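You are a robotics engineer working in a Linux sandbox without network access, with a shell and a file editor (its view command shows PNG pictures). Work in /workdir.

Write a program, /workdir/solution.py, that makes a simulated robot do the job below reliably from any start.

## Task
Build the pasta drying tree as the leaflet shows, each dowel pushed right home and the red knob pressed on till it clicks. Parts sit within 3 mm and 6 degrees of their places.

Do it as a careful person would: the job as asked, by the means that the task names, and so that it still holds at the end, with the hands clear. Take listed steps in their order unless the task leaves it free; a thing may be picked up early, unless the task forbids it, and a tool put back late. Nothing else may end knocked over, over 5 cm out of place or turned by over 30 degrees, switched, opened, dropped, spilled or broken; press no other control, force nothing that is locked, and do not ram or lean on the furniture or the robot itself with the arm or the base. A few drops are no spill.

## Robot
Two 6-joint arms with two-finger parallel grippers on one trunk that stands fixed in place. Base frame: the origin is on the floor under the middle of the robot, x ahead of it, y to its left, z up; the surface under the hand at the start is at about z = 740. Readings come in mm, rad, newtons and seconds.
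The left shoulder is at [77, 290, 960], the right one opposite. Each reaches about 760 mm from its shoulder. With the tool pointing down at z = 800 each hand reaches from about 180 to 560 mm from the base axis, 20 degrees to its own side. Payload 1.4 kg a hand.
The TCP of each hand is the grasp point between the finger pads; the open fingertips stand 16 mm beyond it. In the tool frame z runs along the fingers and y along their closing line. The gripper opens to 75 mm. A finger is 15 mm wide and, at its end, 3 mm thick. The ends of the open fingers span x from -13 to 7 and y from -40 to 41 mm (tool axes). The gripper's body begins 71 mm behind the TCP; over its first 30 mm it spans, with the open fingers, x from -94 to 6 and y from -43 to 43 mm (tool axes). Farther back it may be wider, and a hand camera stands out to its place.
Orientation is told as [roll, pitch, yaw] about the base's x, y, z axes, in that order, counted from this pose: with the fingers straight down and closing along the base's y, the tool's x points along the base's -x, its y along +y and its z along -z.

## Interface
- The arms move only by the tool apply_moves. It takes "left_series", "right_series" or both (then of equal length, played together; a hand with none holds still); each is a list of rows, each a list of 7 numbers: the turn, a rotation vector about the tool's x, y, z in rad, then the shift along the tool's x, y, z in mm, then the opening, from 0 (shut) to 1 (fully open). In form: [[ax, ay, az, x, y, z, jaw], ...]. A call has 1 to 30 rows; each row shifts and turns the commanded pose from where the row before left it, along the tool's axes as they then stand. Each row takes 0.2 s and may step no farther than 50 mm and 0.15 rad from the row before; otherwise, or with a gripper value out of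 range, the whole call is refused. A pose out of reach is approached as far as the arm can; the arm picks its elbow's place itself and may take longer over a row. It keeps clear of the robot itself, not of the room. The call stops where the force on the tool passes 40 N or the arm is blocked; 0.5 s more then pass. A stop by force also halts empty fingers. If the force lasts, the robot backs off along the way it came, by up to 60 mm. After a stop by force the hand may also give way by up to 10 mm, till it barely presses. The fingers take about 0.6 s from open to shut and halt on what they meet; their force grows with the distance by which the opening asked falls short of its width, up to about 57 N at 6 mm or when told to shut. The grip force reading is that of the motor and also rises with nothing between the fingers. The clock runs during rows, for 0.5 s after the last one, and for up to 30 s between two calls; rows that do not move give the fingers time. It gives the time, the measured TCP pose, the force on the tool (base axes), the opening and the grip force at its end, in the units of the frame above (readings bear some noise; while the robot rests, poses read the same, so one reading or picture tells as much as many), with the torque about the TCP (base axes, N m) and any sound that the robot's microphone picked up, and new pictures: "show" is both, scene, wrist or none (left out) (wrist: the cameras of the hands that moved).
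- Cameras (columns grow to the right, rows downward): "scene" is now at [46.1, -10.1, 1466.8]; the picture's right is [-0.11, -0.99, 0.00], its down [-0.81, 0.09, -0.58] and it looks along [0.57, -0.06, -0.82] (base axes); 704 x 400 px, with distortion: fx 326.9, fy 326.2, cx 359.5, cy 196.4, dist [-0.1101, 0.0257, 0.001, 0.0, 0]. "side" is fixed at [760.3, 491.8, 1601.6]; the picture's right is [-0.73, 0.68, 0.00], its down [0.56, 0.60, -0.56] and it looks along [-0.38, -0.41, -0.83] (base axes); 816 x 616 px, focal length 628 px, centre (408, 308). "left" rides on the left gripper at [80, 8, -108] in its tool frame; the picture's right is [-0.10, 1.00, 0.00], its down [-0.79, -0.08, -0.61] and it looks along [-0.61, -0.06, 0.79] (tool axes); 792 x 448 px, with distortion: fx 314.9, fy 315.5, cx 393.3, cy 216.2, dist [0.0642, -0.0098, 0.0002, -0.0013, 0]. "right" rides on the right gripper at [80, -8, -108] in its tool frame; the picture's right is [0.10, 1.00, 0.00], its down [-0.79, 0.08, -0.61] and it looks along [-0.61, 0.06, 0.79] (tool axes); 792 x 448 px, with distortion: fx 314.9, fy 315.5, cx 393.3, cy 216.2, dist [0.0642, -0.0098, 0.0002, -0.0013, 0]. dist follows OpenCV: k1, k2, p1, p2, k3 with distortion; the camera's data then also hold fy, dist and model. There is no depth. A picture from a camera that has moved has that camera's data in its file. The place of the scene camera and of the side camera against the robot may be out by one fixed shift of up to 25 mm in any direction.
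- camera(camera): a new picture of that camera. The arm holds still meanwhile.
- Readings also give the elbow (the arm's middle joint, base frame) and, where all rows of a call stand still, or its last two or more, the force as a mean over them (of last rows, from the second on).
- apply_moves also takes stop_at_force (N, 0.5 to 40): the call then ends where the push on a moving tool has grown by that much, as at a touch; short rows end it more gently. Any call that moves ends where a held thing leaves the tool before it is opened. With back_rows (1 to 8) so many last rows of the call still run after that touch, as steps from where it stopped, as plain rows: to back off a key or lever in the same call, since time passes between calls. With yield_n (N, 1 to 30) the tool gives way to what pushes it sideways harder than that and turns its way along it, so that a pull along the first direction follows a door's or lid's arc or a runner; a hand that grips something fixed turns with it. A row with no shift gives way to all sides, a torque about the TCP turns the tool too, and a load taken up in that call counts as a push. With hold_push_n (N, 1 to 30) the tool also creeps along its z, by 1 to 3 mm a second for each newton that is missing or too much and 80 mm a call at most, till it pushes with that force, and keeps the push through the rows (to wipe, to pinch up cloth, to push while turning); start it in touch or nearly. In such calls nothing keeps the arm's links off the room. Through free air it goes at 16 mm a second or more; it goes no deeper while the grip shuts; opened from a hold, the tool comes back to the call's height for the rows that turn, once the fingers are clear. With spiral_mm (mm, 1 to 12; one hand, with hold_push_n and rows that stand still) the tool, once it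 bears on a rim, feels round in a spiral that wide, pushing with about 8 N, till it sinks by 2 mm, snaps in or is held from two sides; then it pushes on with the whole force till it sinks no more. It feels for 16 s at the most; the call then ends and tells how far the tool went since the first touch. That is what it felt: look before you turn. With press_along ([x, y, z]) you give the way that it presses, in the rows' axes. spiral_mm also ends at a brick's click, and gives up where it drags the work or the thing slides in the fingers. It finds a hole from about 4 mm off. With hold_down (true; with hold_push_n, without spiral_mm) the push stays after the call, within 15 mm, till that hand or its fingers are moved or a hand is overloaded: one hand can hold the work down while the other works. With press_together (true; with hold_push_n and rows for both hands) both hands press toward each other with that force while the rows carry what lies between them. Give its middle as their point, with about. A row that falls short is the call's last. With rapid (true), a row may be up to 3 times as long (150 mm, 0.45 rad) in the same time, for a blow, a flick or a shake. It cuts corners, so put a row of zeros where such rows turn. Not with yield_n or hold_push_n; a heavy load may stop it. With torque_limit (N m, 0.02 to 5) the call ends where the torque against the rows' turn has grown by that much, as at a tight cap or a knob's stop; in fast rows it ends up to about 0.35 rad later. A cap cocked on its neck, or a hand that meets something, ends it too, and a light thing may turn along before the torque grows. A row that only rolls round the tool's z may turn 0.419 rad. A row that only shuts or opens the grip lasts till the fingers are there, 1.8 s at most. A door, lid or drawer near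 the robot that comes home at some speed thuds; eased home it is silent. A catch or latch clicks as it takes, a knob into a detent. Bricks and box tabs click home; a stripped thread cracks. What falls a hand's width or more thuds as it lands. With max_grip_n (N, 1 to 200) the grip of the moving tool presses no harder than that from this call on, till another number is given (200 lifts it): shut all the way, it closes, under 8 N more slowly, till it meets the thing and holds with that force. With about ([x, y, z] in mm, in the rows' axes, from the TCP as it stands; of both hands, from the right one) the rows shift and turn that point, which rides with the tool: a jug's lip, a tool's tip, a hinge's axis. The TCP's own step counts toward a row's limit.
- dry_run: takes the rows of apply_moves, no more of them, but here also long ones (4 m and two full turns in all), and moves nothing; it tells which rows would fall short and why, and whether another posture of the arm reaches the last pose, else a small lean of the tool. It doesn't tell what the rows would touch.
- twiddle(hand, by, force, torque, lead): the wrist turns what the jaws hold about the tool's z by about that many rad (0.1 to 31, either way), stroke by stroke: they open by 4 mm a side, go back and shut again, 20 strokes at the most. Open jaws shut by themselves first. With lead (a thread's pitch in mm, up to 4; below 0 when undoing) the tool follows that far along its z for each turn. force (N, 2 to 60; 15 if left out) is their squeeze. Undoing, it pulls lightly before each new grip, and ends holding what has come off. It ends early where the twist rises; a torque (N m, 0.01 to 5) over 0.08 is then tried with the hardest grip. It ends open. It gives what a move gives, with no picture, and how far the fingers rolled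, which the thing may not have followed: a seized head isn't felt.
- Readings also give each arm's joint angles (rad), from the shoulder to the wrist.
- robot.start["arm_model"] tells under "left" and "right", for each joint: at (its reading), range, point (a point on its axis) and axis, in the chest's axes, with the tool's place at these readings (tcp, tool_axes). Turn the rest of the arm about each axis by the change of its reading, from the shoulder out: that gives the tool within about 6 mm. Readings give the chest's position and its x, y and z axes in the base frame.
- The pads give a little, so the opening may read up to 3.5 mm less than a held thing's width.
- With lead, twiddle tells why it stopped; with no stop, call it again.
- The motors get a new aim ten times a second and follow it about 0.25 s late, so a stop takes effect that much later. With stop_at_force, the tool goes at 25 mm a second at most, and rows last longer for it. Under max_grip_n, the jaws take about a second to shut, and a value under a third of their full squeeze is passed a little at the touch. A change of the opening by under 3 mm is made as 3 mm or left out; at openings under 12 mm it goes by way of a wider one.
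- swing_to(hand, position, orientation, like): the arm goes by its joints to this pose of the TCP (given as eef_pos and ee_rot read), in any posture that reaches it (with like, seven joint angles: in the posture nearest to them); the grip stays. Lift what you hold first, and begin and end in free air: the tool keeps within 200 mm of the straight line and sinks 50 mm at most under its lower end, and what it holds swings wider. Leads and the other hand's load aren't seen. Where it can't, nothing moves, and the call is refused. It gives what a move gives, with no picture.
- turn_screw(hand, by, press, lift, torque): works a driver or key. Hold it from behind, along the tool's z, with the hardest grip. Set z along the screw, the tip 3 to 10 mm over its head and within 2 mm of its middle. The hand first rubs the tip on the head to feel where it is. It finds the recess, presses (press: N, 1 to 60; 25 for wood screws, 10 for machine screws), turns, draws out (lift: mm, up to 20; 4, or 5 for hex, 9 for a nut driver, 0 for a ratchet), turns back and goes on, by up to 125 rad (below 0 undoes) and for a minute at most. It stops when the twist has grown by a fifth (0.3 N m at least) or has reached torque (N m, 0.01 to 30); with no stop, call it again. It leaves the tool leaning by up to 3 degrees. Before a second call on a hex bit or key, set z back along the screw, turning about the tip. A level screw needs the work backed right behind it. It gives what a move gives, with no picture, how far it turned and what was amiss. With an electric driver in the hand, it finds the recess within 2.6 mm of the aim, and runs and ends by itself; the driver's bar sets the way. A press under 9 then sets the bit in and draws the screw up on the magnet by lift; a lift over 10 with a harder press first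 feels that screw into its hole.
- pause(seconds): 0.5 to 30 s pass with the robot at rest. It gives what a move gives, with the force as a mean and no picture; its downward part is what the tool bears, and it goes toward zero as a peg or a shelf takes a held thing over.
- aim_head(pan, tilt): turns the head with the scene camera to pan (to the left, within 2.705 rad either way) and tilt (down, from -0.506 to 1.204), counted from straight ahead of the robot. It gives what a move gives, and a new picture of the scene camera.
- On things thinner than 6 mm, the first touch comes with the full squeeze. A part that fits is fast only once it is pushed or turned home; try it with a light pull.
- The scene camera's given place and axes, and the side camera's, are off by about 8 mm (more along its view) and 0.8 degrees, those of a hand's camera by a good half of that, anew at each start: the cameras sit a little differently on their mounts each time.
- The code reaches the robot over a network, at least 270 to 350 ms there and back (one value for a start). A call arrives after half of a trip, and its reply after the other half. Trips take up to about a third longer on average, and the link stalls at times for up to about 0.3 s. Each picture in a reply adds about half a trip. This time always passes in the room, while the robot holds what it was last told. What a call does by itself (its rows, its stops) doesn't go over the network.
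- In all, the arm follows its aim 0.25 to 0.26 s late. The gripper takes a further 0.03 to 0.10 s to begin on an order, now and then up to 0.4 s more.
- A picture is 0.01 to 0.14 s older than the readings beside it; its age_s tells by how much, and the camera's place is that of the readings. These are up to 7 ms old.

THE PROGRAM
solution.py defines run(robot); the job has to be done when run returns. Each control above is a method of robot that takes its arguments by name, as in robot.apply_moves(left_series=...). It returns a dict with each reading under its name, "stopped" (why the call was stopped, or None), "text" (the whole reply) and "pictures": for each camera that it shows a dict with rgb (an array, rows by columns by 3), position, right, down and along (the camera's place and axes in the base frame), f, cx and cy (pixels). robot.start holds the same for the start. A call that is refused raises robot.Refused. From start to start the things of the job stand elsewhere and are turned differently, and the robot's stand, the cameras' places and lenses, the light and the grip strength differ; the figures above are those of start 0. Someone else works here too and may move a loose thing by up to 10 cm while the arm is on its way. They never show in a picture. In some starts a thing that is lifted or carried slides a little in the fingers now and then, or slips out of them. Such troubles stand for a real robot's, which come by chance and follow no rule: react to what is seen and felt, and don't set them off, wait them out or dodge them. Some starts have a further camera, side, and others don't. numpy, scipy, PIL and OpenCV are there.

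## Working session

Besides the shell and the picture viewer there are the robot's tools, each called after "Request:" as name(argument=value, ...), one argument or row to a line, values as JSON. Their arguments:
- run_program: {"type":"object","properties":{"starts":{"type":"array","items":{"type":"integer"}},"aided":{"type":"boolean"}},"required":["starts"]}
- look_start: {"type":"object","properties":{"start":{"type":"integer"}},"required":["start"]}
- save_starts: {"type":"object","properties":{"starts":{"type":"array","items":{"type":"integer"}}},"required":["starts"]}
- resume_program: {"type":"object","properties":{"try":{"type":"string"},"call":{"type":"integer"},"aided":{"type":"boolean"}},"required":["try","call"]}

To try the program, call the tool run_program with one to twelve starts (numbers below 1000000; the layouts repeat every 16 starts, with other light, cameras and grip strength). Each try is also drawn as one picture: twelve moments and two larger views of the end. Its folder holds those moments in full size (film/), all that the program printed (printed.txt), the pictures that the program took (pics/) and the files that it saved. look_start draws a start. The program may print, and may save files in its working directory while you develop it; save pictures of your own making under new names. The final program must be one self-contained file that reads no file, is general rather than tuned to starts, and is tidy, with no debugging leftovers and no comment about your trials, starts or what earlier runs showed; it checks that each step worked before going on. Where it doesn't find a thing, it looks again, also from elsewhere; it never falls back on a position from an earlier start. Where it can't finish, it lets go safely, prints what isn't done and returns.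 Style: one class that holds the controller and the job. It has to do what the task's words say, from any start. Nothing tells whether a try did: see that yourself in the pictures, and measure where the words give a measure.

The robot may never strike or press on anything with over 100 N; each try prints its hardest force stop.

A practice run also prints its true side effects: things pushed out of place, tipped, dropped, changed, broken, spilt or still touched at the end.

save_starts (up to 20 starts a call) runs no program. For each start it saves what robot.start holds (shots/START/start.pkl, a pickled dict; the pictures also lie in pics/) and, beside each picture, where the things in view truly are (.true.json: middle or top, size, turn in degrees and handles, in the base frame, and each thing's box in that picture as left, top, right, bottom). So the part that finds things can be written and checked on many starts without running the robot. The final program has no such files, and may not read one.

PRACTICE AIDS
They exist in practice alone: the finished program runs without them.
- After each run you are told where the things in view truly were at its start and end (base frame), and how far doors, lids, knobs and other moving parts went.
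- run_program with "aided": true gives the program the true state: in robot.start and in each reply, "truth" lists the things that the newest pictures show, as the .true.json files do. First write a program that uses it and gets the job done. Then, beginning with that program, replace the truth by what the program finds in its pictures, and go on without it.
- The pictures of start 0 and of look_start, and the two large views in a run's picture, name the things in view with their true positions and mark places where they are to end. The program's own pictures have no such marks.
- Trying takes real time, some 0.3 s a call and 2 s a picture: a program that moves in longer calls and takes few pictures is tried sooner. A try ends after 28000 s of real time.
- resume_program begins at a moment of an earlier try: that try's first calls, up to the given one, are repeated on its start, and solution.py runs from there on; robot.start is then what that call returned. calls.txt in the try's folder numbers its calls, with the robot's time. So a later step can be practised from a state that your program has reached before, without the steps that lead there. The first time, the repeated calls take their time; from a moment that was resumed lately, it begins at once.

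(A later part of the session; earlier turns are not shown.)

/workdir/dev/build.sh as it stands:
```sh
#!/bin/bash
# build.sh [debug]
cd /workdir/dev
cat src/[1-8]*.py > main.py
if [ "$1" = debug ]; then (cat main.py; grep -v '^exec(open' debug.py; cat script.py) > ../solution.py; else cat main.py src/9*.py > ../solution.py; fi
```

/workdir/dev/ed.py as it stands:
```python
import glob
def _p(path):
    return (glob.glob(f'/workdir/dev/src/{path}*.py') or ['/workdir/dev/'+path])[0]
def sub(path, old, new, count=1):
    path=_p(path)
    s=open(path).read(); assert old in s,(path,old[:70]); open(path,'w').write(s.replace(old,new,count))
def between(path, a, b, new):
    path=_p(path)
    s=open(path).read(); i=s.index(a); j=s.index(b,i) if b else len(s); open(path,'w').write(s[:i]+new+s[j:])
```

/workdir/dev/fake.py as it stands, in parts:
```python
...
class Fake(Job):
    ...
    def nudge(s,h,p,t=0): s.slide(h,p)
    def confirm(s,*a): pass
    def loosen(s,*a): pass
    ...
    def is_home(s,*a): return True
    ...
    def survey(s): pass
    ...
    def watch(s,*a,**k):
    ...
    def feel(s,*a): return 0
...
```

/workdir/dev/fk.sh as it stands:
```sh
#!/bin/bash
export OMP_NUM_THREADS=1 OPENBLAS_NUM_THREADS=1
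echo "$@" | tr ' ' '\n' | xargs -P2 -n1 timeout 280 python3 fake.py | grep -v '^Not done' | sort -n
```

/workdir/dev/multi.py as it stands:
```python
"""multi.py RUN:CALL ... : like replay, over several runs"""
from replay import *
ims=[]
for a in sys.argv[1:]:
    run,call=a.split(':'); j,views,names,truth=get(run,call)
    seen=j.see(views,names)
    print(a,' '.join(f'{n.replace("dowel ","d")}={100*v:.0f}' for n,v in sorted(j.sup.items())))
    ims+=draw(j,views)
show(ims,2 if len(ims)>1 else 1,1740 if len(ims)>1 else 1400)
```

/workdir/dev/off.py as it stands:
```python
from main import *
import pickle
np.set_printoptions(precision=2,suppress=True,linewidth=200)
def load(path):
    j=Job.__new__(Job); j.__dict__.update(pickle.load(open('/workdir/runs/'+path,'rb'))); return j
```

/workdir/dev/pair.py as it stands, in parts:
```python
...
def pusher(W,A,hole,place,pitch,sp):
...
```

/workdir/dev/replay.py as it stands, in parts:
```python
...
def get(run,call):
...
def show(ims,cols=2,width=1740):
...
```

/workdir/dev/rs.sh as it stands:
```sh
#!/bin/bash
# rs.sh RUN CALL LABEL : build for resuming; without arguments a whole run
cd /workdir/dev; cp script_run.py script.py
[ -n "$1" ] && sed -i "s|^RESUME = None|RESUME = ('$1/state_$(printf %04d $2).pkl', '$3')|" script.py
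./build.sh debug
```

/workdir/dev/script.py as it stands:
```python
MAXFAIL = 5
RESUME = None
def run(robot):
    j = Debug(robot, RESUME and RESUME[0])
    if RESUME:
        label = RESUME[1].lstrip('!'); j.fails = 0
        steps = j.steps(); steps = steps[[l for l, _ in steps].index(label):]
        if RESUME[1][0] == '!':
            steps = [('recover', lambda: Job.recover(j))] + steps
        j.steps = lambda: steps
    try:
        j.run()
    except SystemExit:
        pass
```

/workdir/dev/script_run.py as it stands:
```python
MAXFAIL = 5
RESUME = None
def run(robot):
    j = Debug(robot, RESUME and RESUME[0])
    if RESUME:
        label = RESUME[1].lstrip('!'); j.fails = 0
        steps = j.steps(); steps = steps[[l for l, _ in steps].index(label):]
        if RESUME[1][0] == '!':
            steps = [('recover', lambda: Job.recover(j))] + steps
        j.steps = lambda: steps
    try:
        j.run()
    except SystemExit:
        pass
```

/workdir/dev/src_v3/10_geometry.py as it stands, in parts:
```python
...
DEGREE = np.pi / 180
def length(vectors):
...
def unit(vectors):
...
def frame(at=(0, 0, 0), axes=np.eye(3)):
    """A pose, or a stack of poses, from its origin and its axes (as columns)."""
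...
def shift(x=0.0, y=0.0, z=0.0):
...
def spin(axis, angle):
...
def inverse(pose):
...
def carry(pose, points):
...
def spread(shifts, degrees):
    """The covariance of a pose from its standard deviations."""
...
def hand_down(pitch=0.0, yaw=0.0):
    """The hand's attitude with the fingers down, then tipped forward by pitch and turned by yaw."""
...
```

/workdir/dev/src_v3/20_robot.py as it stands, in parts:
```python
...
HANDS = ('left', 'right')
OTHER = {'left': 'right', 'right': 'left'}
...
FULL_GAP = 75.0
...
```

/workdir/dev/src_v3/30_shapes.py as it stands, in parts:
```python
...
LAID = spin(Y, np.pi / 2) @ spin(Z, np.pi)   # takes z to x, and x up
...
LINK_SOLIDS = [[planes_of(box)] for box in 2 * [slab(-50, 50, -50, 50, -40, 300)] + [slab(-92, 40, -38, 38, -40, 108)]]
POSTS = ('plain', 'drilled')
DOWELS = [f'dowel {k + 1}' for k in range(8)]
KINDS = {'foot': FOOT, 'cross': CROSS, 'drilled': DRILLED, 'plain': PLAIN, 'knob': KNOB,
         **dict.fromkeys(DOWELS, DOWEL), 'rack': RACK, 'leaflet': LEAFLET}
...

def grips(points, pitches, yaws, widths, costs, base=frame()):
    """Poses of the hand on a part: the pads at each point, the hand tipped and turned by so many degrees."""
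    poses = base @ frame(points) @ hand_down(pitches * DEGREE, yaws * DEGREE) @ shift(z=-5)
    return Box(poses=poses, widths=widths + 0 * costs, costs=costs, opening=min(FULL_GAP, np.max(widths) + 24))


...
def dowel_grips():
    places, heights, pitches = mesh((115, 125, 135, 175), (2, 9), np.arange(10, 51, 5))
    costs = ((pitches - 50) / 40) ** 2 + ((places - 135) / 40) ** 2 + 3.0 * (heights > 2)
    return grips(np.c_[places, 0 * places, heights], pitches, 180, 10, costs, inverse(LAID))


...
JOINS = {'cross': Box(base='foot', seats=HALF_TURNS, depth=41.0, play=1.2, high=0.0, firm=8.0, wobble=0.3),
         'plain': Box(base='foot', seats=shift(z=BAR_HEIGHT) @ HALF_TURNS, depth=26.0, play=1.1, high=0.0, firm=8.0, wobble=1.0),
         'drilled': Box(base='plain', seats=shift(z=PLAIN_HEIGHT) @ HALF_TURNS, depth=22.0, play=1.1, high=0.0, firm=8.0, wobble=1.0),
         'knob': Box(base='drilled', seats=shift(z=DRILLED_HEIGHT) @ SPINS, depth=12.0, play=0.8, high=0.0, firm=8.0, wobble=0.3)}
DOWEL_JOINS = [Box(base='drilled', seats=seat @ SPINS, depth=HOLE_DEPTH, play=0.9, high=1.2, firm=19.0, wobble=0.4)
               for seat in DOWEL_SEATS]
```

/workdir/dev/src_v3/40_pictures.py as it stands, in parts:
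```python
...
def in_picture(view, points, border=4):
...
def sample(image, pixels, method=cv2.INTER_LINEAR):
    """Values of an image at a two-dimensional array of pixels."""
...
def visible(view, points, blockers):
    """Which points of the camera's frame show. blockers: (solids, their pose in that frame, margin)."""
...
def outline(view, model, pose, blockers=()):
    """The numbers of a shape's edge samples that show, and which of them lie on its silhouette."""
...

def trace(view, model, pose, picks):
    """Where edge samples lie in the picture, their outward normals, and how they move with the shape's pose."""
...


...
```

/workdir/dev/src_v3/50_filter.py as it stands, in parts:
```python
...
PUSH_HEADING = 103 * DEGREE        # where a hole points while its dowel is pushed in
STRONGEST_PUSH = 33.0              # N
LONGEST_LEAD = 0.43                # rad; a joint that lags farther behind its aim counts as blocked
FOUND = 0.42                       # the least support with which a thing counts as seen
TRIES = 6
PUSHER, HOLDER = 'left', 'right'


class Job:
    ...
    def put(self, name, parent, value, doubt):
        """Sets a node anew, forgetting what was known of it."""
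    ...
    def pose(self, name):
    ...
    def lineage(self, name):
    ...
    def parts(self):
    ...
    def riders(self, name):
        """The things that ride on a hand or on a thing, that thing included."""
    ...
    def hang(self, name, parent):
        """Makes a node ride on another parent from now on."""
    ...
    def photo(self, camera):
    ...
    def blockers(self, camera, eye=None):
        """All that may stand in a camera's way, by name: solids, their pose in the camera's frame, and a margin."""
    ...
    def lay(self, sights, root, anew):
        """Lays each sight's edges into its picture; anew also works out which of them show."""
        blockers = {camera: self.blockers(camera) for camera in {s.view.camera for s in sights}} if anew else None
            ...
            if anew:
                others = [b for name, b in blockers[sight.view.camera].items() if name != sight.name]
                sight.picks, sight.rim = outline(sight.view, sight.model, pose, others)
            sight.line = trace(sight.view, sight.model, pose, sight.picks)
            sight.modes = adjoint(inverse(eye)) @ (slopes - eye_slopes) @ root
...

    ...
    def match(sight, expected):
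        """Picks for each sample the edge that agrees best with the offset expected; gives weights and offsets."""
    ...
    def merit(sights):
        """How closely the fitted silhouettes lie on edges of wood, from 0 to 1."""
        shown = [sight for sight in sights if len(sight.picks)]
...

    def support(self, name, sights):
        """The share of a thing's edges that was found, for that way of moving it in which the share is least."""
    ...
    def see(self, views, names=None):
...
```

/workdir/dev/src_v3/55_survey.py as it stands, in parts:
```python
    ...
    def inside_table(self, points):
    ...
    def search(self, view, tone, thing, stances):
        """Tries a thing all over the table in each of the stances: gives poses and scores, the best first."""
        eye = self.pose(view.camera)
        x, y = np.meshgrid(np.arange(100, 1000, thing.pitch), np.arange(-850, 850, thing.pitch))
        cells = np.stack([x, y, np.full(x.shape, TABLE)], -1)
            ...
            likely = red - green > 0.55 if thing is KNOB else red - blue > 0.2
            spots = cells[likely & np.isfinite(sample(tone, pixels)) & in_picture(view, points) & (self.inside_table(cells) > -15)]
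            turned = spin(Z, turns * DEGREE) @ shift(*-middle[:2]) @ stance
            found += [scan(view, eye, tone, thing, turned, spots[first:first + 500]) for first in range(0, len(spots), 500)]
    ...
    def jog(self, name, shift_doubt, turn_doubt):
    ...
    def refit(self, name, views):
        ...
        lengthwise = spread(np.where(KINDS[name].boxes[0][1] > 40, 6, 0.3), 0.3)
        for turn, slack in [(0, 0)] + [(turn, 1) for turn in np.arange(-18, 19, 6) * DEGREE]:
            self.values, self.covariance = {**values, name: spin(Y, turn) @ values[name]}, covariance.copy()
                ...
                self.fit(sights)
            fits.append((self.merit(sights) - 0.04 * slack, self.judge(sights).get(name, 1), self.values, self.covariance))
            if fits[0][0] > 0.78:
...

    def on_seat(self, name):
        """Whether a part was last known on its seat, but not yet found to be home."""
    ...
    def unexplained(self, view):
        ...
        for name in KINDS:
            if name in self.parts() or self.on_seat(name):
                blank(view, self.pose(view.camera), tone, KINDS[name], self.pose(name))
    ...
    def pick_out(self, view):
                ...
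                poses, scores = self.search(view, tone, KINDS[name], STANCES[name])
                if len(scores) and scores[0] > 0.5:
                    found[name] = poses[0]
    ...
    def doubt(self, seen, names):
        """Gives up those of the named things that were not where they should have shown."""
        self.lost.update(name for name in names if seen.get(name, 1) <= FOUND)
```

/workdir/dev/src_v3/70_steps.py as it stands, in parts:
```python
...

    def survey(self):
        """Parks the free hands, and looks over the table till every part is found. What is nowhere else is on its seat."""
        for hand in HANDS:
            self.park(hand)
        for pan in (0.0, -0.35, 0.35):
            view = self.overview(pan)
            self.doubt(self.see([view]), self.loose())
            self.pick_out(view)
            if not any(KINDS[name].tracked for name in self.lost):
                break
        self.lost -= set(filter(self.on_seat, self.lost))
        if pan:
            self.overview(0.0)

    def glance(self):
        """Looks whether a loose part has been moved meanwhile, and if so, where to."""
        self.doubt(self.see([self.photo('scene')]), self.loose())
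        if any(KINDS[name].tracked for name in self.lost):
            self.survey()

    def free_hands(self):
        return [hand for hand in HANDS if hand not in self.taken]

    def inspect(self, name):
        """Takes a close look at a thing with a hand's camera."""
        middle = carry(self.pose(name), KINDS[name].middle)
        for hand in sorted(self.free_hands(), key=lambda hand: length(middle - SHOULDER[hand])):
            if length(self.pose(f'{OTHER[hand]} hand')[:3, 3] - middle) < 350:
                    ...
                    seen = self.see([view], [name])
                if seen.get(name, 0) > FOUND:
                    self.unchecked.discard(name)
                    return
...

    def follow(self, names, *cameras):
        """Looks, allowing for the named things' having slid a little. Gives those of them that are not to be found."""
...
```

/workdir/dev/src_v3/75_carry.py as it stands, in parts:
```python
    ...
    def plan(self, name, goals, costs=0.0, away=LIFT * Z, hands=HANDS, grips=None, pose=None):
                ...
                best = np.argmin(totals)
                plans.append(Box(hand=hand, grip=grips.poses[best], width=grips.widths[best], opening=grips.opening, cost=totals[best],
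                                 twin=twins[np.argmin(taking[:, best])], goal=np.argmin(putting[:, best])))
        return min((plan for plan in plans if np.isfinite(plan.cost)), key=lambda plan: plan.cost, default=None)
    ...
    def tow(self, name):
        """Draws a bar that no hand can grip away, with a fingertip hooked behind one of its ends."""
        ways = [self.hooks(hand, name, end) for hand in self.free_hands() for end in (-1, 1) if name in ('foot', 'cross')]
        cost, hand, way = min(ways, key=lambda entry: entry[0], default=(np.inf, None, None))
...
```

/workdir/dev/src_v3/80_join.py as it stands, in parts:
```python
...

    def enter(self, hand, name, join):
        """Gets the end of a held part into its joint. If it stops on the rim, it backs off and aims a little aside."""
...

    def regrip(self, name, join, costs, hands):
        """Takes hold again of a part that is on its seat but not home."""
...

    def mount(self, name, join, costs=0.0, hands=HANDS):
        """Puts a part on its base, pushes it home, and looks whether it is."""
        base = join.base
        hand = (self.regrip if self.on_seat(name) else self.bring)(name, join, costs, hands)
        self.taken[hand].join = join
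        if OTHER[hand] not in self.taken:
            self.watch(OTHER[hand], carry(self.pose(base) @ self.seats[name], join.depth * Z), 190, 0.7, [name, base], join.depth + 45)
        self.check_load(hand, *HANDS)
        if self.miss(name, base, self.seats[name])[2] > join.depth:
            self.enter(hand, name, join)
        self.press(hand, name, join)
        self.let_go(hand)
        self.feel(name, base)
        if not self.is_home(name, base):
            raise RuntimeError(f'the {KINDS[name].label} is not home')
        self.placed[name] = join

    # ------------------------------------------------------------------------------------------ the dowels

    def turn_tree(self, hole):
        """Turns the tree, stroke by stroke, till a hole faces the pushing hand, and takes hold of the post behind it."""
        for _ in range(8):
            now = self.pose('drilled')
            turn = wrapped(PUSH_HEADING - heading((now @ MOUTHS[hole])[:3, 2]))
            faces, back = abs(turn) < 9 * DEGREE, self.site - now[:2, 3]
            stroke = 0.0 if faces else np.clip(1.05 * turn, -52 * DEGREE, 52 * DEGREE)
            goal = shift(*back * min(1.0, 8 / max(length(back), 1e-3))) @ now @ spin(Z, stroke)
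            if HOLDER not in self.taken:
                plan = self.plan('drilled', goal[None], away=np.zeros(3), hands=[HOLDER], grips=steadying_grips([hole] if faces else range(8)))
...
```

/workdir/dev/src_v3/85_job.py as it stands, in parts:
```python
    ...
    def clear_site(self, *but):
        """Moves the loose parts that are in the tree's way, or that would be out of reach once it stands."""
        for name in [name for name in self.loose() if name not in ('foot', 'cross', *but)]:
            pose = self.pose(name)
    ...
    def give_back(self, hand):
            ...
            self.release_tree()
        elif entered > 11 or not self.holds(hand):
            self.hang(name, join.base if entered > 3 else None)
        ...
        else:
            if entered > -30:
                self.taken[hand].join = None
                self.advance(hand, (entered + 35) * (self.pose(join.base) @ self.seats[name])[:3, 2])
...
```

View /tmp/m.png

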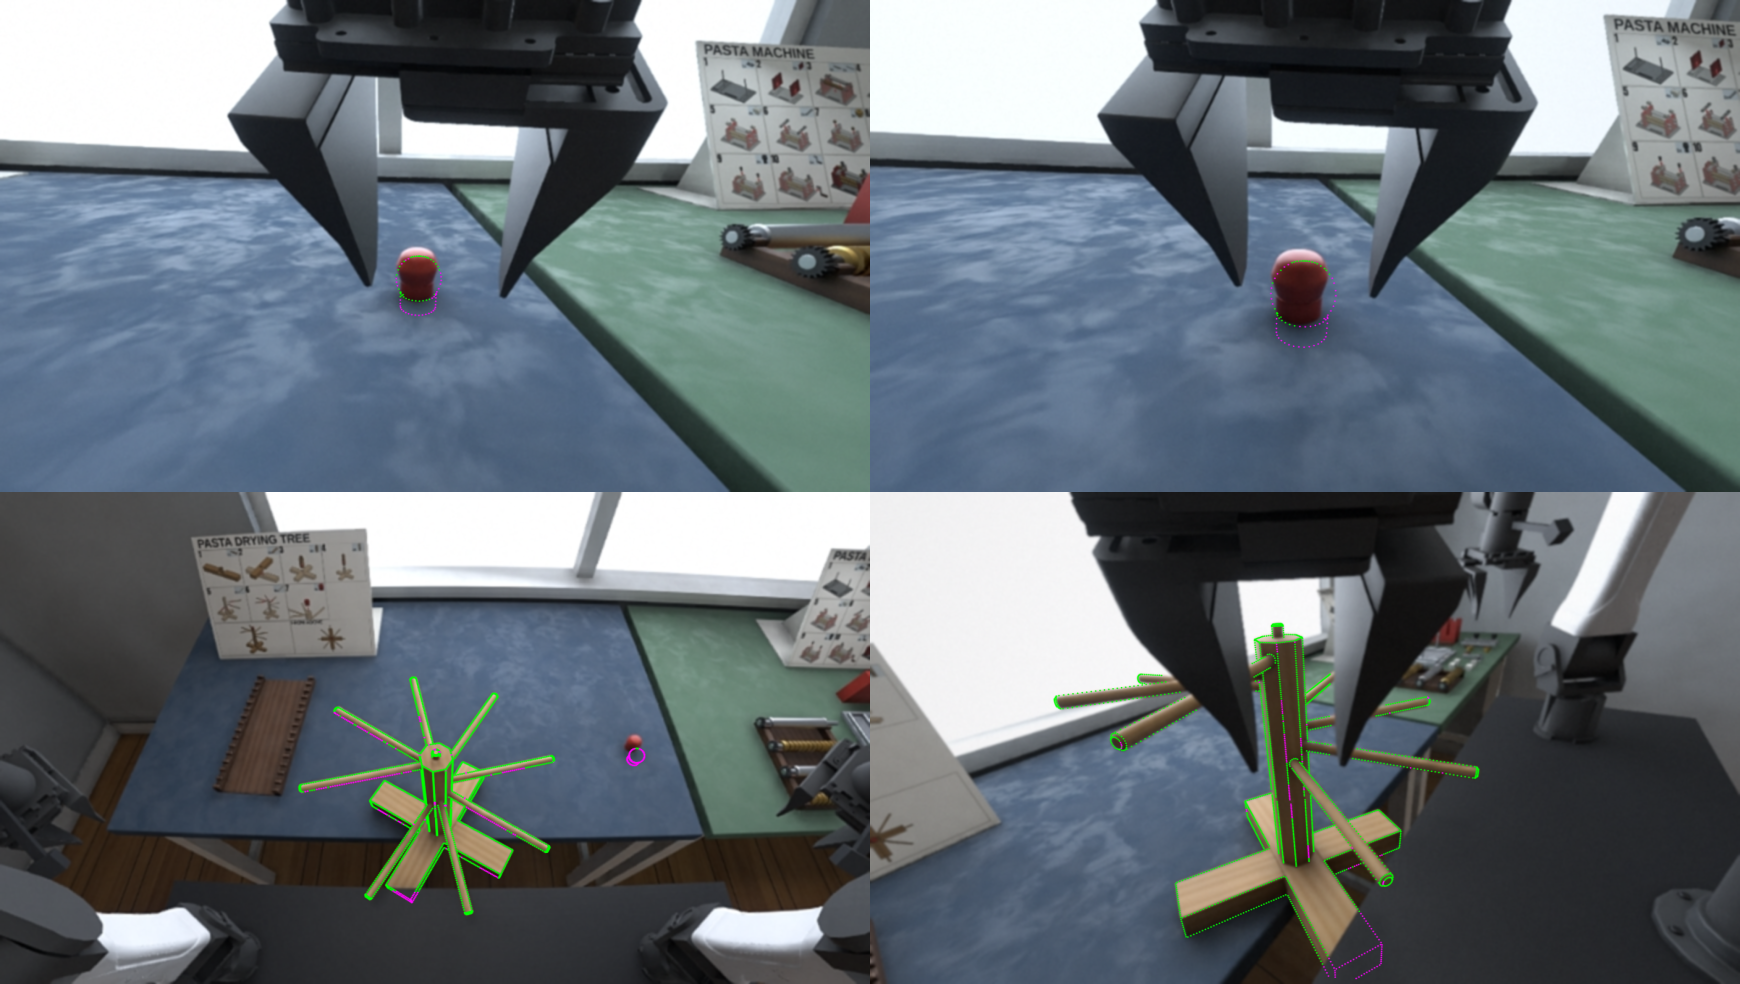

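```bash
cd /workdir/dev; python3 - <<'E'
from ed import *
# --- shapes
sub('30',"depth=22.0, play=1.1","depth=26.0, play=1.1")
sub('30',"play=0.9, high=1.2","play=0.9, high=0.6")
sub('30','''def grips(points, pitches, yaws, widths, costs, base=frame()):
    """Poses of the hand on a part: the pads at each point, the hand tipped and turned by so many degrees."""
    poses = base @ frame(points) @ hand_down(pitches * DEGREE, yaws * DEGREE) @ shift(z=-5)
    return Box(poses=poses, widths=widths + 0 * costs, costs=costs, opening=min(FULL_GAP, np.max(widths) + 24))
''','''def grips(points, pitches, yaws, widths, costs, base=frame(), weak=False):
    """Poses of the hand on a part: the pads at each point, the hand tipped and turned by so many degrees."""
    poses = base @ frame(points) @ hand_down(pitches * DEGREE, yaws * DEGREE) @ shift(z=-5)
    return Box(poses=poses, widths=widths + 0 * costs, weak=weak + 0 * costs, costs=costs + 3.0 * weak,
               opening=min(FULL_GAP, np.max(widths) + 24))
''')
sub('30','''    costs = ((pitches - 50) / 40) ** 2 + ((places - 135) / 40) ** 2 + 3.0 * (heights > 2)
    return grips(np.c_[places, 0 * places, heights], pitches, 180, 10, costs, inverse(LAID))
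''','''    costs = ((pitches - 50) / 40) ** 2 + ((places - 135) / 40) ** 2 + 1.0 * (heights > 2)
    return grips(np.c_[places, 0 * places, heights], pitches, 180, 10, costs, inverse(LAID), (heights > 2) | (pitches < 20))
''')
sub('30',"POSTS = ('plain', 'drilled')\n","BARS, POSTS = ('foot', 'cross'), ('plain', 'drilled')\n")
# --- pictures
sub('40','''def trace(view''','''def flanked(view, model, pose, picks, blockers):
    """Which of these silhouette samples have one of the blockers right beside them in the picture."""
    points, axes = carry(pose, model.points[picks]), pose[:3, :3].T
    aside = unit(np.cross(model.tangents[picks] @ axes, points))
    aside *= np.sign(np.sum(aside * ((model.first + model.second)[picks] @ axes), 1, keepdims=True))
    return ~visible(view, 4 * (points + 2 * aside), blockers)


def trace(view''')
# --- filter
sub('50','''                others = [b for name, b in blockers[sight.view.camera].items() if name != sight.name]
                sight.picks, sight.rim = outline(sight.view, sight.model, pose, others)
''','''                others = {name: blocker for name, blocker in blockers[sight.view.camera].items() if name != sight.name}
                sight.picks, sight.rim = outline(sight.view, sight.model, pose, others.values())
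                if sight.name in BARS + POSTS:
                    wood = [others[name] for name in BARS + POSTS if name in others]
                    sight.rim[sight.rim] = ~flanked(sight.view, sight.model, pose, sight.picks[sight.rim], wood)
''')
sub('50','''        """Lays each sight's edges into its picture; anew also works out which of them show."""''',
'''        """Lays each sight's edges into its picture; anew also works out which show, and which form a clear silhouette."""''')
between('50','''        """How closely the fitted''','''    def support''','''        """How closely the fitted silhouettes lie on edges of wood, from 0 to 1; every picture has about the same say."""
        found, count = 1.5, 2.5
        for sight in [sight for sight in sights if len(sight.picks)]:
            weights = sight.density * sight.rim * min(1, 25 / (sight.density @ sight.rim + 1))
            found, count = found + weights @ (sight.trust / (1 + (sight.errors / 2) ** 4)).max(1), count + weights.sum()
        return found / count

''')
# --- survey
sub('55','''        for turn, slack in [(0, 0)] + [(turn, 1) for turn in np.arange(-18, 19, 6) * DEGREE]:''',
'''        turns = [0] if name == 'knob' else np.arange(-18, 19, 6) * DEGREE
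        for turn, slack in [(0, 0)] + [(turn, 1) for turn in turns]:''')
sub('55',"self.merit(sights) - 0.04 * slack","self.merit(sights) - 0.07 * slack")
sub('55','''            if name in self.parts() or self.on_seat(name):''','''            if name in self.parts() or self.on_seat(name) and self.parents[name] in self.parts():''')
sub('55',"if len(scores) and scores[0] > 0.5:","if len(scores) and scores[0] > (0.35 if name in self.parents.values() else 0.5):")
sub('55','''            spots = cells[likely & np.isfinite(sample(tone, pixels)) & in_picture(view, points) & (self.inside_table(cells) > -15)]
''','''            shown = visible(view, points.reshape(-1, 3), leaflet).reshape(likely.shape)
            spots = cells[likely & shown & np.isfinite(sample(tone, pixels)) & (self.inside_table(cells) > -15)]
''')
sub('55','''        eye = self.pose(view.camera)
        x, y = np.meshgrid(np.arange(100, 1000''','''        eye, leaflet = self.pose(view.camera), [blocker for name, blocker in self.blockers(view.camera).items() if name == 'leaflet']
        x, y = np.meshgrid(np.arange(100, 1000''')
sub('55','''    def on_seat(self''','''    def missing(self):
        return [name for name in self.lost if KINDS[name].tracked]

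    def on_seat(self''')
# --- steps
between('70','''    def survey(self)''','''    def free_hands''','''    def survey(self):
        """Looks over the table till every part is found: from the head, then from the hands. What is nowhere else is on its seat."""
        for hand in HANDS:
            self.park(hand)
        for pan in (0.0, -0.35, 0.35):
            view = self.overview(pan)
            self.doubt(self.see([view]), self.loose())
            self.pick_out(view)
            if not self.missing():
                break
        if pan:
            self.overview(0.0)
        for hand, point in LOOKOUTS:
            if self.missing() and hand not in self.taken and self.watch(hand, np.array(point), 380, 0.3, KINDS):
                view = self.photo(hand)
                self.see([view])
                self.pick_out(view)
                self.park(hand)
        self.lost -= set(filter(self.on_seat, self.lost))

    def glance(self):
        """Looks whether a loose part has been moved meanwhile, and if so, where to."""
        self.doubt(self.see([self.photo('scene')]), self.loose())
        if self.missing():
            self.survey()

''')
between('70','''    def follow(self''','''    def confirm''','''    def unseen(self, names, seen):
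        """Those of the named things that did not show. The parts of the tree vouch for one another."""
        tree = {name: seen[name] > FOUND for name in ('foot', *self.placed) if name in seen}
        return [name for name in names if seen.get(name, 1) <= FOUND and not (name in tree and np.mean([*tree.values()]) >= 0.5)]

    def follow(self, names, *cameras):
        """Looks, allowing for the named things' having slid a little. Gives those of them that are not to be found."""
        views = [self.photo(camera) for camera in cameras]
        carried = [name for name in names if self.parents[name] not in (None, *KINDS) and self.riders(name) == [name]]
        seen = self.see(views, [part for part in self.parts() if part not in carried])
        for name in [name for name in names if seen.get(name, 1) <= FOUND]:
            root = [node for node in self.lineage(name) if node in KINDS][-1]
            if self.on_seat(name):
                self.loosen(name, spread((0.3, 0.3, 8), 2))
            if self.parents[root] is None:
                self.jog(root, 10, 6)
            else:
                self.loosen(root, spread(6, 7))
            seen.update({part: support - 0.2 for part, support in self.see(views, self.riders(root)).items()})
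        seen.update({name: self.refit(name, views) for name in carried})
        return self.unseen(names, seen)

''')
sub('55','''        self.lost.update(name for name in names if seen.get(name, 1) <= FOUND)''','''        self.lost.update(self.unseen(names, seen))''')
sub('70',"                if seen.get(name, 0) > FOUND:\n                    self.unchecked","                if name in seen and not self.unseen([name], seen):\n                    self.unchecked")
sub('50',"TRIES = 6\n","TRIES = 6\nLOOKOUTS = (('right', (480, -330, 870)), ('left', (480, 330, 870)), ('right', (480, -60, 870)), ('left', (480, 60, 870)))\n")
# --- carry
sub('75',"width=grips.widths[best], opening=grips.opening, cost=totals[best],\n                                 twin=","width=grips.widths[best], weak=grips.weak[best], opening=grips.opening,\n                                 cost=totals[best], twin=")
sub('75',"if name in ('foot', 'cross')]","if name in BARS]")
sub('85',"if name not in ('foot', 'cross', *but)]","if name not in BARS + but]")
# --- join
between('80','''    def enter(self''','''    def regrip''','''    def pusher(self, hand, name, join):
        """Gives a function that pushes a held part in, as from some height. A hand that holds the base pushes back."""
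        rest = self.pose(join.base)
        home, holds = rest @ self.seats[name], {each: self.holding(each, frame()) for each in self.taken}

        def push(force, height, bias=0.0):
            postures = {each: self.posture(each, rest @ hold) for each, hold in holds.items()}
            postures[hand] = self.posture(hand, home @ shift(z=height) @ holds[hand]) + bias
            self.lean(postures, home[:3, 3], {each: (-force if each == hand else force) * home[:3, 2] for each in holds})

        return push

    def enter(self, hand, name, join):
        """Gets the end of a held part into its joint, with a light push under which the chamfers guide it.

        If it stops on the rim all the same, it backs off and aims a little aside.
        """
        seat = self.seats[name]
        for aside in ((0, 0), (0, 0), (0.8, 0), (-0.8, 0), (0, 0.8), (0, -0.8)):
            self.line_up(hand, name, join.base, shift(z=join.high) @ seat @ shift(*aside, join.depth + 6), join.play)
            push, axis = self.pusher(hand, name, join), (self.pose(join.base) @ seat)[:3, 2]
            self.advance(hand, (join.depth - 4 - self.miss(name, join.base, seat)[2]) * axis)
            push(LIGHT_PUSH, join.depth - 4)
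            if self.feel(name, join.base) < join.depth - 3.5:
                return
            push(0.0, join.depth + 12)
        raise RuntimeError(f'the {KINDS[name].label} does not go in')

    def lodge(self, name, join, left):
        """Takes a part to sit in its joint, so far from home. The shallower it sits, the more it may droop."""
        droop = 1.5 + max(left, 0) / 6
        self.put(name, join.base, self.seats[name] @ shift(z=max(left - 1, 0)), spread((0.4, 0.4, 3), (droop, droop, 2)))

    def press(self, hand, name, join):
        """Pushes a part home with a growing force, keeping it in line."""
        seat, push, hold = self.seats[name], self.pusher(hand, name, join), self.holding(hand, frame())
        left, force, bias = self.miss(name, join.base, seat)[2], 0.4 * join.firm, np.zeros(6)
        try:
            while force <= STRONGEST_PUSH and not (self.snapped if name == 'knob' else left <= 1.0 + (force > join.firm + 5)):
                push(force, max(left - 14, -3), bias)
                before, left = left, self.feel(name, join.base)
                in_line = self.posture(hand, self.pose(join.base) @ seat @ shift(z=left) @ hold)
                bias += 0.6 * np.clip(in_line - self.joints[hand], -0.05, 0.05)
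                force += 0.0 if before - left > 5 else 3.0
        finally:
            self.lodge(name, join, left)
        push(min(STRONGEST_PUSH, max(join.firm, force + 3)), -2, bias)

''')
between('80','''    def mount(self''','''    # ------------------------------------------------------------------------------------------ the dowels''','''    def mount(self, name, join, costs=0.0, hands=HANDS):
        """Puts a part on its base, pushes it home, and looks whether it is. A weak grip only serves to get it in."""
        base = join.base
        for _ in range(3):
            fresh = not self.on_seat(name)
            hand = (self.bring if fresh else self.regrip)(name, join, costs, hands)
            self.taken[hand].join, weak = join, fresh and self.taken[hand].plan.weak
            if OTHER[hand] not in self.taken:
                self.watch(OTHER[hand], carry(self.pose(base) @ self.seats[name], join.depth * Z), 190, 0.7, [name, base], join.depth + 45)
            self.check_load(hand, *HANDS)
            if self.miss(name, base, self.seats[name])[2] > join.depth:
                self.enter(hand, name, join)
            if weak:
                self.lodge(name, join, self.miss(name, base, self.seats[name])[2])
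            else:
                self.press(hand, name, join)
            self.relax()
            self.let_go(hand)
            self.feel(name, base)
            if not weak and self.is_home(name, base):
                self.placed[name] = join
                return
        raise RuntimeError(f'the {KINDS[name].label} is not home')

''')
sub('80','''            faces, back = abs(turn) < 9 * DEGREE, self.site - now[:2, 3]
            stroke = 0.0 if faces else np.clip(1.05 * turn, -52 * DEGREE, 52 * DEGREE)
            goal = shift(*back * min(1.0, 8 / max(length(back), 1e-3))) @ now @ spin(Z, stroke)
''','''            back = self.site - now[:2, 3]
            faces = abs(turn) < 9 * DEGREE and length(back) < 30
            stroke = 0.0 if faces or length(back) > 50 else np.clip(1.05 * turn, -52 * DEGREE, 52 * DEGREE)
            goal = shift(*unit(back) * min(length(back), 8 if length(back) < 25 else 45)) @ now @ spin(Z, stroke)
''')
sub('80','''        """Turns the tree, stroke by stroke, till a hole faces the pushing hand, and takes hold of the post behind it."""
        for _ in range(8):''','''        """Turns the tree on its site, stroke by stroke, till a hole faces the pushing hand, and holds the post behind it."""
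        for _ in range(10):''')
sub('50',"STRONGEST_PUSH = 33.0              # N","LIGHT_PUSH, STRONGEST_PUSH = 4.5, 33.0   # N")
# --- job
between('85','''        elif entered > 11 or not self.holds(hand):''','''        else:
            if entered > -30''','''        elif join and (entered > 11 or not self.holds(hand)):
            self.lodge(name, join, join.depth - (entered if self.holds(hand) else 7))
            self.let_go(hand)
            self.lost.update(self.follow([name], *HANDS))
        elif not self.holds(hand):
            self.hang(name, None)
            self.lost.add(name)
            self.let_go(hand)
''')
E
./rs.sh; python3 -c "import main"; ./fk.sh 3 15 2>&1 | tail; cat fake.py | head -70
```

```text
3 [430. -60.] 22s knob:rp20c0.2 foot:rp22c1.0 cross:rp10c2.1 plain:rp8c0.4 drilled:rp32c0.3 Tp68 Tp68 d1:lp45@129c4.5 Tp68 d2:lp50@129c4.4 Tp68 d3:lp40@138c4.5 Tp68 d4:lp50@129c8.3 d4:lp50@139c3.1 Tp68 d5:lp40@128c9.1 d5:lp50@139c3.1 Tp68 d6:lp25@137c12.5 d6:lp50@139c3.1 Tp68 d7:lp15@136c13.1 d7:lp50@139c3.1 Tp68 d8:lp15@136c12.7 d8:lp50@139c3.1 knob:rp35c0.2
15 [400. -60.] 26s plain:rp16c0.3 knob:rp5c0.3 foot:rp30c1.4 cross:lp20c1.9 plain:rp8c0.4 drilled:rp24c1.1 Tp68 Tp68 Tp68 Tp68 d1:lp30@128c4.8 Tp68 d2:lp40@138c4.1 Tp68 d3:lp50@129c3.9 Tp68 d4:lp50@129c4.0 Tp68 d5:lp50@129c4.1 Tp68 d6:lp50@129c4.2 Tp68 d7:lp50@129c4.2 Tp68 d8:lp50@129c4.2 knob:rp35c0.2
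"""planning-only simulation with perfect knowledge"""
import sys,time,traceback
from off import *
from lay import truth
TRUE = {'pegged foot bar': 'foot', 'cross bar': 'cross', 'plain post': 'plain', 'drilled post': 'drilled', 'top knob': 'knob','dowel rest':'rack'}
class Fake(Job):
    def __init__(s,n,seed=None):
        start=pickle.load(open(f'/workdir/shots/{n}/start.pkl','rb'))
        super().__init__(Box(start=start)); s.n=n; s.log=[]; s.rng=np.random.default_rng(seed or 0); s.seed=seed
        k=0; T=truth(n)
        for t in T:
            name=TRUE.get(t['name']); P=shift(*t['centre'][:2],TABLE)@spin(Z,t['yaw']*DEGREE)
            if t['name']=='dowel': name=DOWELS[k]; k+=1; P=P@shift(-95,0,21)@LAID
            if name: s.put(name,None,P,spread(1,1)); s.lost.discard(name)
        x0=min(t['centre'][0] for t in T)-60; s.table=ConvexHull([(x0,-600),(x0,600),(x0+700,600),(x0+700,-600)]).equations
        R=s.pose('rack'); s.put('leaflet',None,shift(R[0,3]+215,R[1,3]-30,TABLE),spread(1,1)); s.lost.discard('leaflet')
        if seed:
            for h in HANDS: s.values[h+' arm']=s.rng.normal(0,1.5*DEGREE,6)
    def scene_view(s,start):
        v=view_of('scene',start['pictures']['scene']); s.values['neck']=v.given; return v
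    def get_ready(s):
        for h in HANDS: s.park(h)
    def send(s,ways,**o):
        for h,w in ways.items():
            s.aim[h]=w[-1]; s.joints[h]=w[-1]-s.trim[h]
            s.gap[h]=s.jaw[h] if h not in s.taken or s.jaw[h]>0 else s.taken[h].plan.width-1
        return {'text':''}
    def nudge(s,h,p,t=0): s.slide(h,p)
    def confirm(s,*a): pass
    def loosen(s,*a): pass
    def pin(s,*a): pass
    def is_home(s,*a): return True
    def ground(s,name,pose): s.uproot(name,None); s.values[name]=pose
    def survey(s): pass
    def glance(s): pass
    def follow(s,*a): return []
    def inspect(s,name): s.unchecked.discard(name)
    def watch(s,*a,**k):
        ok=super().watch(*a,**k)
        if not ok: s.log.append('NOWATCH')
        return ok
    def enter(s,hand,name,join): s.slide(hand,s.holding(hand,s.pose(join.base)@s.seats[name]@shift(z=join.depth-4)))
    def feel(s,*a): return 0
    def press(s,hand,name,join):
        s.slide(hand,s.holding(hand,s.pose(join.base)@s.seats[name])); s.joints[hand]=s.posture(hand,s.holding(hand,s.pose(join.base)@s.seats[name])); s.hang(name,join.base); return 10
    def take_hold(s,name,plan):
        g=plan.grip; 
        if name in DOWELS: d=f'p{np.degrees(np.arcsin(-g[2,2])):.0f}@{g[2,3]:.0f}'
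        else: d=f'p{np.degrees(np.arccos(-g[2,2])):.0f}'
        s.log.append(f'{name.replace("dowel ","d")}:{plan.hand[0]}{d}c{plan.cost:.1f}' if not (name=='drilled' and s.parents[name]) else f'T{d}')
        super().take_hold(name,plan)
    def tow(s,name):
        P=s.pose(name); s.log.append('TOW '+name); super().tow(name); s.lost.discard(name)
        s.values[name]=shift(-25,0,0)@P@spin(Z,0.6*(1 if max(HANDS,key=lambda h:s.pose(h+' hand')[0,3])=='left' else -1))
    def attempt(s,label,step):
        try: step(); return True
        except RuntimeError as e:
            s.log.append(f'FAIL {label}: {e}'); s.tb=traceback.format_exc(); return False
if __name__=='__main__':
    for n in map(int,sys.argv[1:]):
        t=time.time(); j=Fake(n%16,n//16); 
        try: j.run()
        except Exception: j.log.append(traceback.format_exc()[-100:].replace('\n',' '))
        print(n,j.site,f'{time.time()-t:.0f}s',' '.join(j.log),flush=True)
```

```bash
cd /workdir/dev; ./rs.sh; python3 - <<'E'
from replay import *
for run,call in (('036_start17',None),('036_start22',188),('036_start30',203),('036_start30',236),('036_start16',222)):
    import re
    if call is None:
        call=[int(re.match(r'\[(\d+)',l)[1]) for l in open(f'/workdir/runs/{run}/notes.txt') if 'MISSED' in l and 'see lr' in l][0]
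    j,views,names,truth=get(run,call); t=time.time(); seen=j.see(views,names)
    print(run,call,{k:round(v,2) for k,v in seen.items()},f'{time.time()-t:.1f}')
j,views,names,truth=get('036_start4',199); print(j.see(views,names))
E
grep -E 'FAIL' ../runs/036_start4/notes.txt | head -3 | cut -c1-200; rm -rf ../runs/032_* ../runs/035_*
```

```text
[199 386s] FAIL the plain post RuntimeError('the foot bar is not where it was') confirm:1313 < feel:1553 < feel:1936 < press:1583 < mount:1621 < add_part:1743
[217 439s] FAIL the plain post RuntimeError('the foot bar is nowhere to be seen') make_sure:1287 < add_part:1735
[230 470s] FAIL the plain post RuntimeError('the foot bar is nowhere to be seen') make_sure:1287 < add_part:1735
Traceback (most recent call last):
  File "<stdin>", line 5, in <module>
IndexError: list index out of range
```

```bash
cd /workdir/dev; grep -E 'FAIL|MISSED' ../runs/036_start17/notes.txt | head -8 | cut -c1-150; python3 - <<'E'
from replay import *
import re
c17=[int(re.match(r'\[(\d+)',l)[1]) for l in open(f'/workdir/runs/036_start17/notes.txt') if 'FAIL' in l]
for run,call in [('036_start17',c) for c in c17[:3]]+[('036_start22',188),('036_start30',203),('036_start30',236),('036_start16',222),('036_start4',199)]:
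    j,views,names,truth=get(run,call); t=time.time(); seen=j.see(views,names)
    print(run,call,{k:round(float(v),2) for k,v in seen.items()},f'{time.time()-t:.1f}')
E
```

```text
[187 320s] see r d1=89 d2=98 d4=87 d5=93 d6=100 d7=98 d8=95 drilled=41 plain=100 MISSED drilled 0.7s
[187 320s] see r drilled=38 plain=100 MISSED drilled 0.2s
[187 320s] FAIL dowel 1 RuntimeError('the drilled post is not where it was') confirm:1313 < take_hold:1371 < take_hold:1927 < turn_tree:1642 < add_dow
[192 337s] see r cross=100 d1=100 d2=97 d3=100 d4=86 d5=76 d6=90 d7=100 d8=100 drilled=56 foot=100 plain=40 MISSED plain 1.3s
[194 341s] see r d1=99 d2=94 d4=89 d5=100 d6=100 d7=98 d8=91 drilled=36 plain=32 MISSED drilled plain 0.7s
[194 341s] see r drilled=36 plain=32 MISSED drilled plain 0.2s
[194 341s] FAIL dowel 1 RuntimeError('the drilled post is not where it was') confirm:1313 < take_hold:1369 < take_hold:1927 < turn_tree:1642 < add_dow
[199 357s] see r cross=100 d1=100 d2=97 d3=93 d4=86 d5=81 d6=90 d7=85 d8=80 drilled=47 foot=100 plain=29 MISSED plain 2.4s
036_start17 187 {'drilled': 0.73, 'plain': 1.0, 'dowel 1': 0.91, 'dowel 2': 1.0, 'dowel 4': 0.87, 'dowel 5': 0.93, 'dowel 6': 1.0, 'dowel 7': 0.97, 'dowel 8': 0.88} 0.5
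036_start17 194 {'drilled': 0.72, 'plain': 0.32, 'dowel 1': 0.99, 'dowel 2': 0.95, 'dowel 4': 0.89, 'dowel 5': 1.0, 'dowel 6': 1.0, 'dowel 7': 0.98, 'dowel 8': 0.85} 0.9
036_start17 201 {'drilled': 0.74, 'plain': 0.34, 'dowel 1': 0.94, 'dowel 2': 0.97, 'dowel 4': 0.95, 'dowel 5': 0.96, 'dowel 6': 1.0, 'dowel 7': 1.0, 'dowel 8': 0.88} 0.9
036_start22 188 {'drilled': 0.94, 'plain': 0.32, 'knob': 1.0, 'dowel 1': 1.0, 'dowel 2': 0.81, 'dowel 3': 0.56, 'dowel 4': 0.59, 'dowel 5': 0.83, 'dowel 6': 0.88, 'dowel 7': 0.75, 'dowel 8': 0.87} 1.2
036_start30 203 {'plain': 0.49, 'knob': 1.0, 'dowel 1': 0.96, 'dowel 2': 0.94, 'dowel 5': 1.0, 'dowel 6': 0.9, 'dowel 8': 0.92} 0.5
036_start30 236 {'drilled': 0.93, 'plain': 0.47, 'knob': 1.0, 'dowel 1': 1.0, 'dowel 2': 0.81, 'dowel 5': 0.96, 'dowel 6': 0.64, 'dowel 8': 0.73} 0.7
036_start16 222 {'plain': 0.98, 'knob': 1.0, 'dowel 1': 0.81, 'dowel 4': 0.94} 0.3
036_start4 199 {'foot': 0.36, 'cross': 1.0, 'drilled': 0.94, 'knob': 0.92} 1.0
```

```bash
cd /workdir/dev; python3 multi.py 036_start17:194 036_start22:188 036_start30:203 036_start4:199; awk -F'[][ ]' '$2>=197 && $2<=206' ../runs/036_start30/notes.txt | cut -c1-170;  awk -F'[][ ]' '$2>=216 && $2<=224' ../runs/036_start16/notes.txt | cut -c1-170
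```

```text
036_start17:194 d1=99 d2=95 d4=89 d5=100 d6=100 d7=98 d8=85 drilled=72 plain=32
036_start22:188 d1=100 d2=81 d3=56 d4=59 d5=83 d6=88 d7=75 d8=87 drilled=94 knob=100 plain=32
036_start30:203 d1=96 d2=94 d5=100 d6=90 d8=92 knob=100 plain=49
036_start4:199 cross=100 drilled=94 foot=36 knob=92
[197 332s] see lr d1=87 d2=88 d5=96 d6=94 d8=92 knob=100 plain=100  0.7s
[197 332s] refit drilled 0.98 merit 87 0.3s
[197 332s] miss drilled [ 0.1 -0.6 19.2] [-0.4 -0.2 -0.1]
[197 332s] true [  0.   0. 141.] z[884.0, 1061.0] yaw180.0 tilt0
[200 336s] see lr d1=94 d2=81 d5=78 d6=94 d8=82 knob=100 plain=100  1.2s
[200 336s] refit drilled 0.98 merit 87 0.5s
[200 336s] miss drilled [ 0.5 -0.9 13.2] [-0.3 -0.2 -0.1]
[200 336s] true [  0.   0. 135.] z[878.0, 1055.0] yaw180.0 tilt0
[201 340s] lean right 3 felt -1 err 0.01
[203 340s] see lr d1=96 d2=95 d5=100 d6=75 d8=92 knob=100 plain=24 MISSED plain 0.9s
[203 340s] see lr plain=28 MISSED plain 0.2s
[203 340s] refit drilled 0.98 merit 88 0.4s
[203 340s] FAIL the drilled post RuntimeError('the plain post is not where it was') confirm:1313 < feel:1553 < feel:1936 < press:1583 < mount:1621 < add_part:1743
[203 340s] CHECKPOINT failed
[204 343s] miss drilled [ 1.1 -1.8  1.6] [-0.1 -0.5 -0.1]
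[216 410s] see lr d1=49 knob=100 plain=100  1.1s
[216 410s] refit drilled 0.48 merit 82 1.0s
[216 410s] SLID drilled [ 0.6  3.9 -2.4] [ 1.5 -0.2 -0.3] 0.48
[216 410s] miss drilled [ 2.8  0.5 49.8] [ 0.9 -0.1  0.5]
[219 413s] see lr d1=67 d4=96 knob=100 plain=100  0.2s
[219 413s] refit drilled 0.48 merit 84 0.1s
[219 413s] miss drilled [ 1.1 -3.3  2. ] [-0.1  0.3  0.3]
[222 417s] see lr d1=81 d4=94 knob=100 plain=94  0.4s
[222 417s] refit drilled 0.28 merit 84 0.2s
[222 417s] FAIL the drilled post RuntimeError('the drilled post is not where it was') confirm:1313 < line_up:1541 < enter:1560 < mount:1620 < add_part:1743
[222 417s] CHECKPOINT failed
[223 420s] miss drilled [ 0.8 -0.6 24.8] [-0.4 -0.5  0.2]
```

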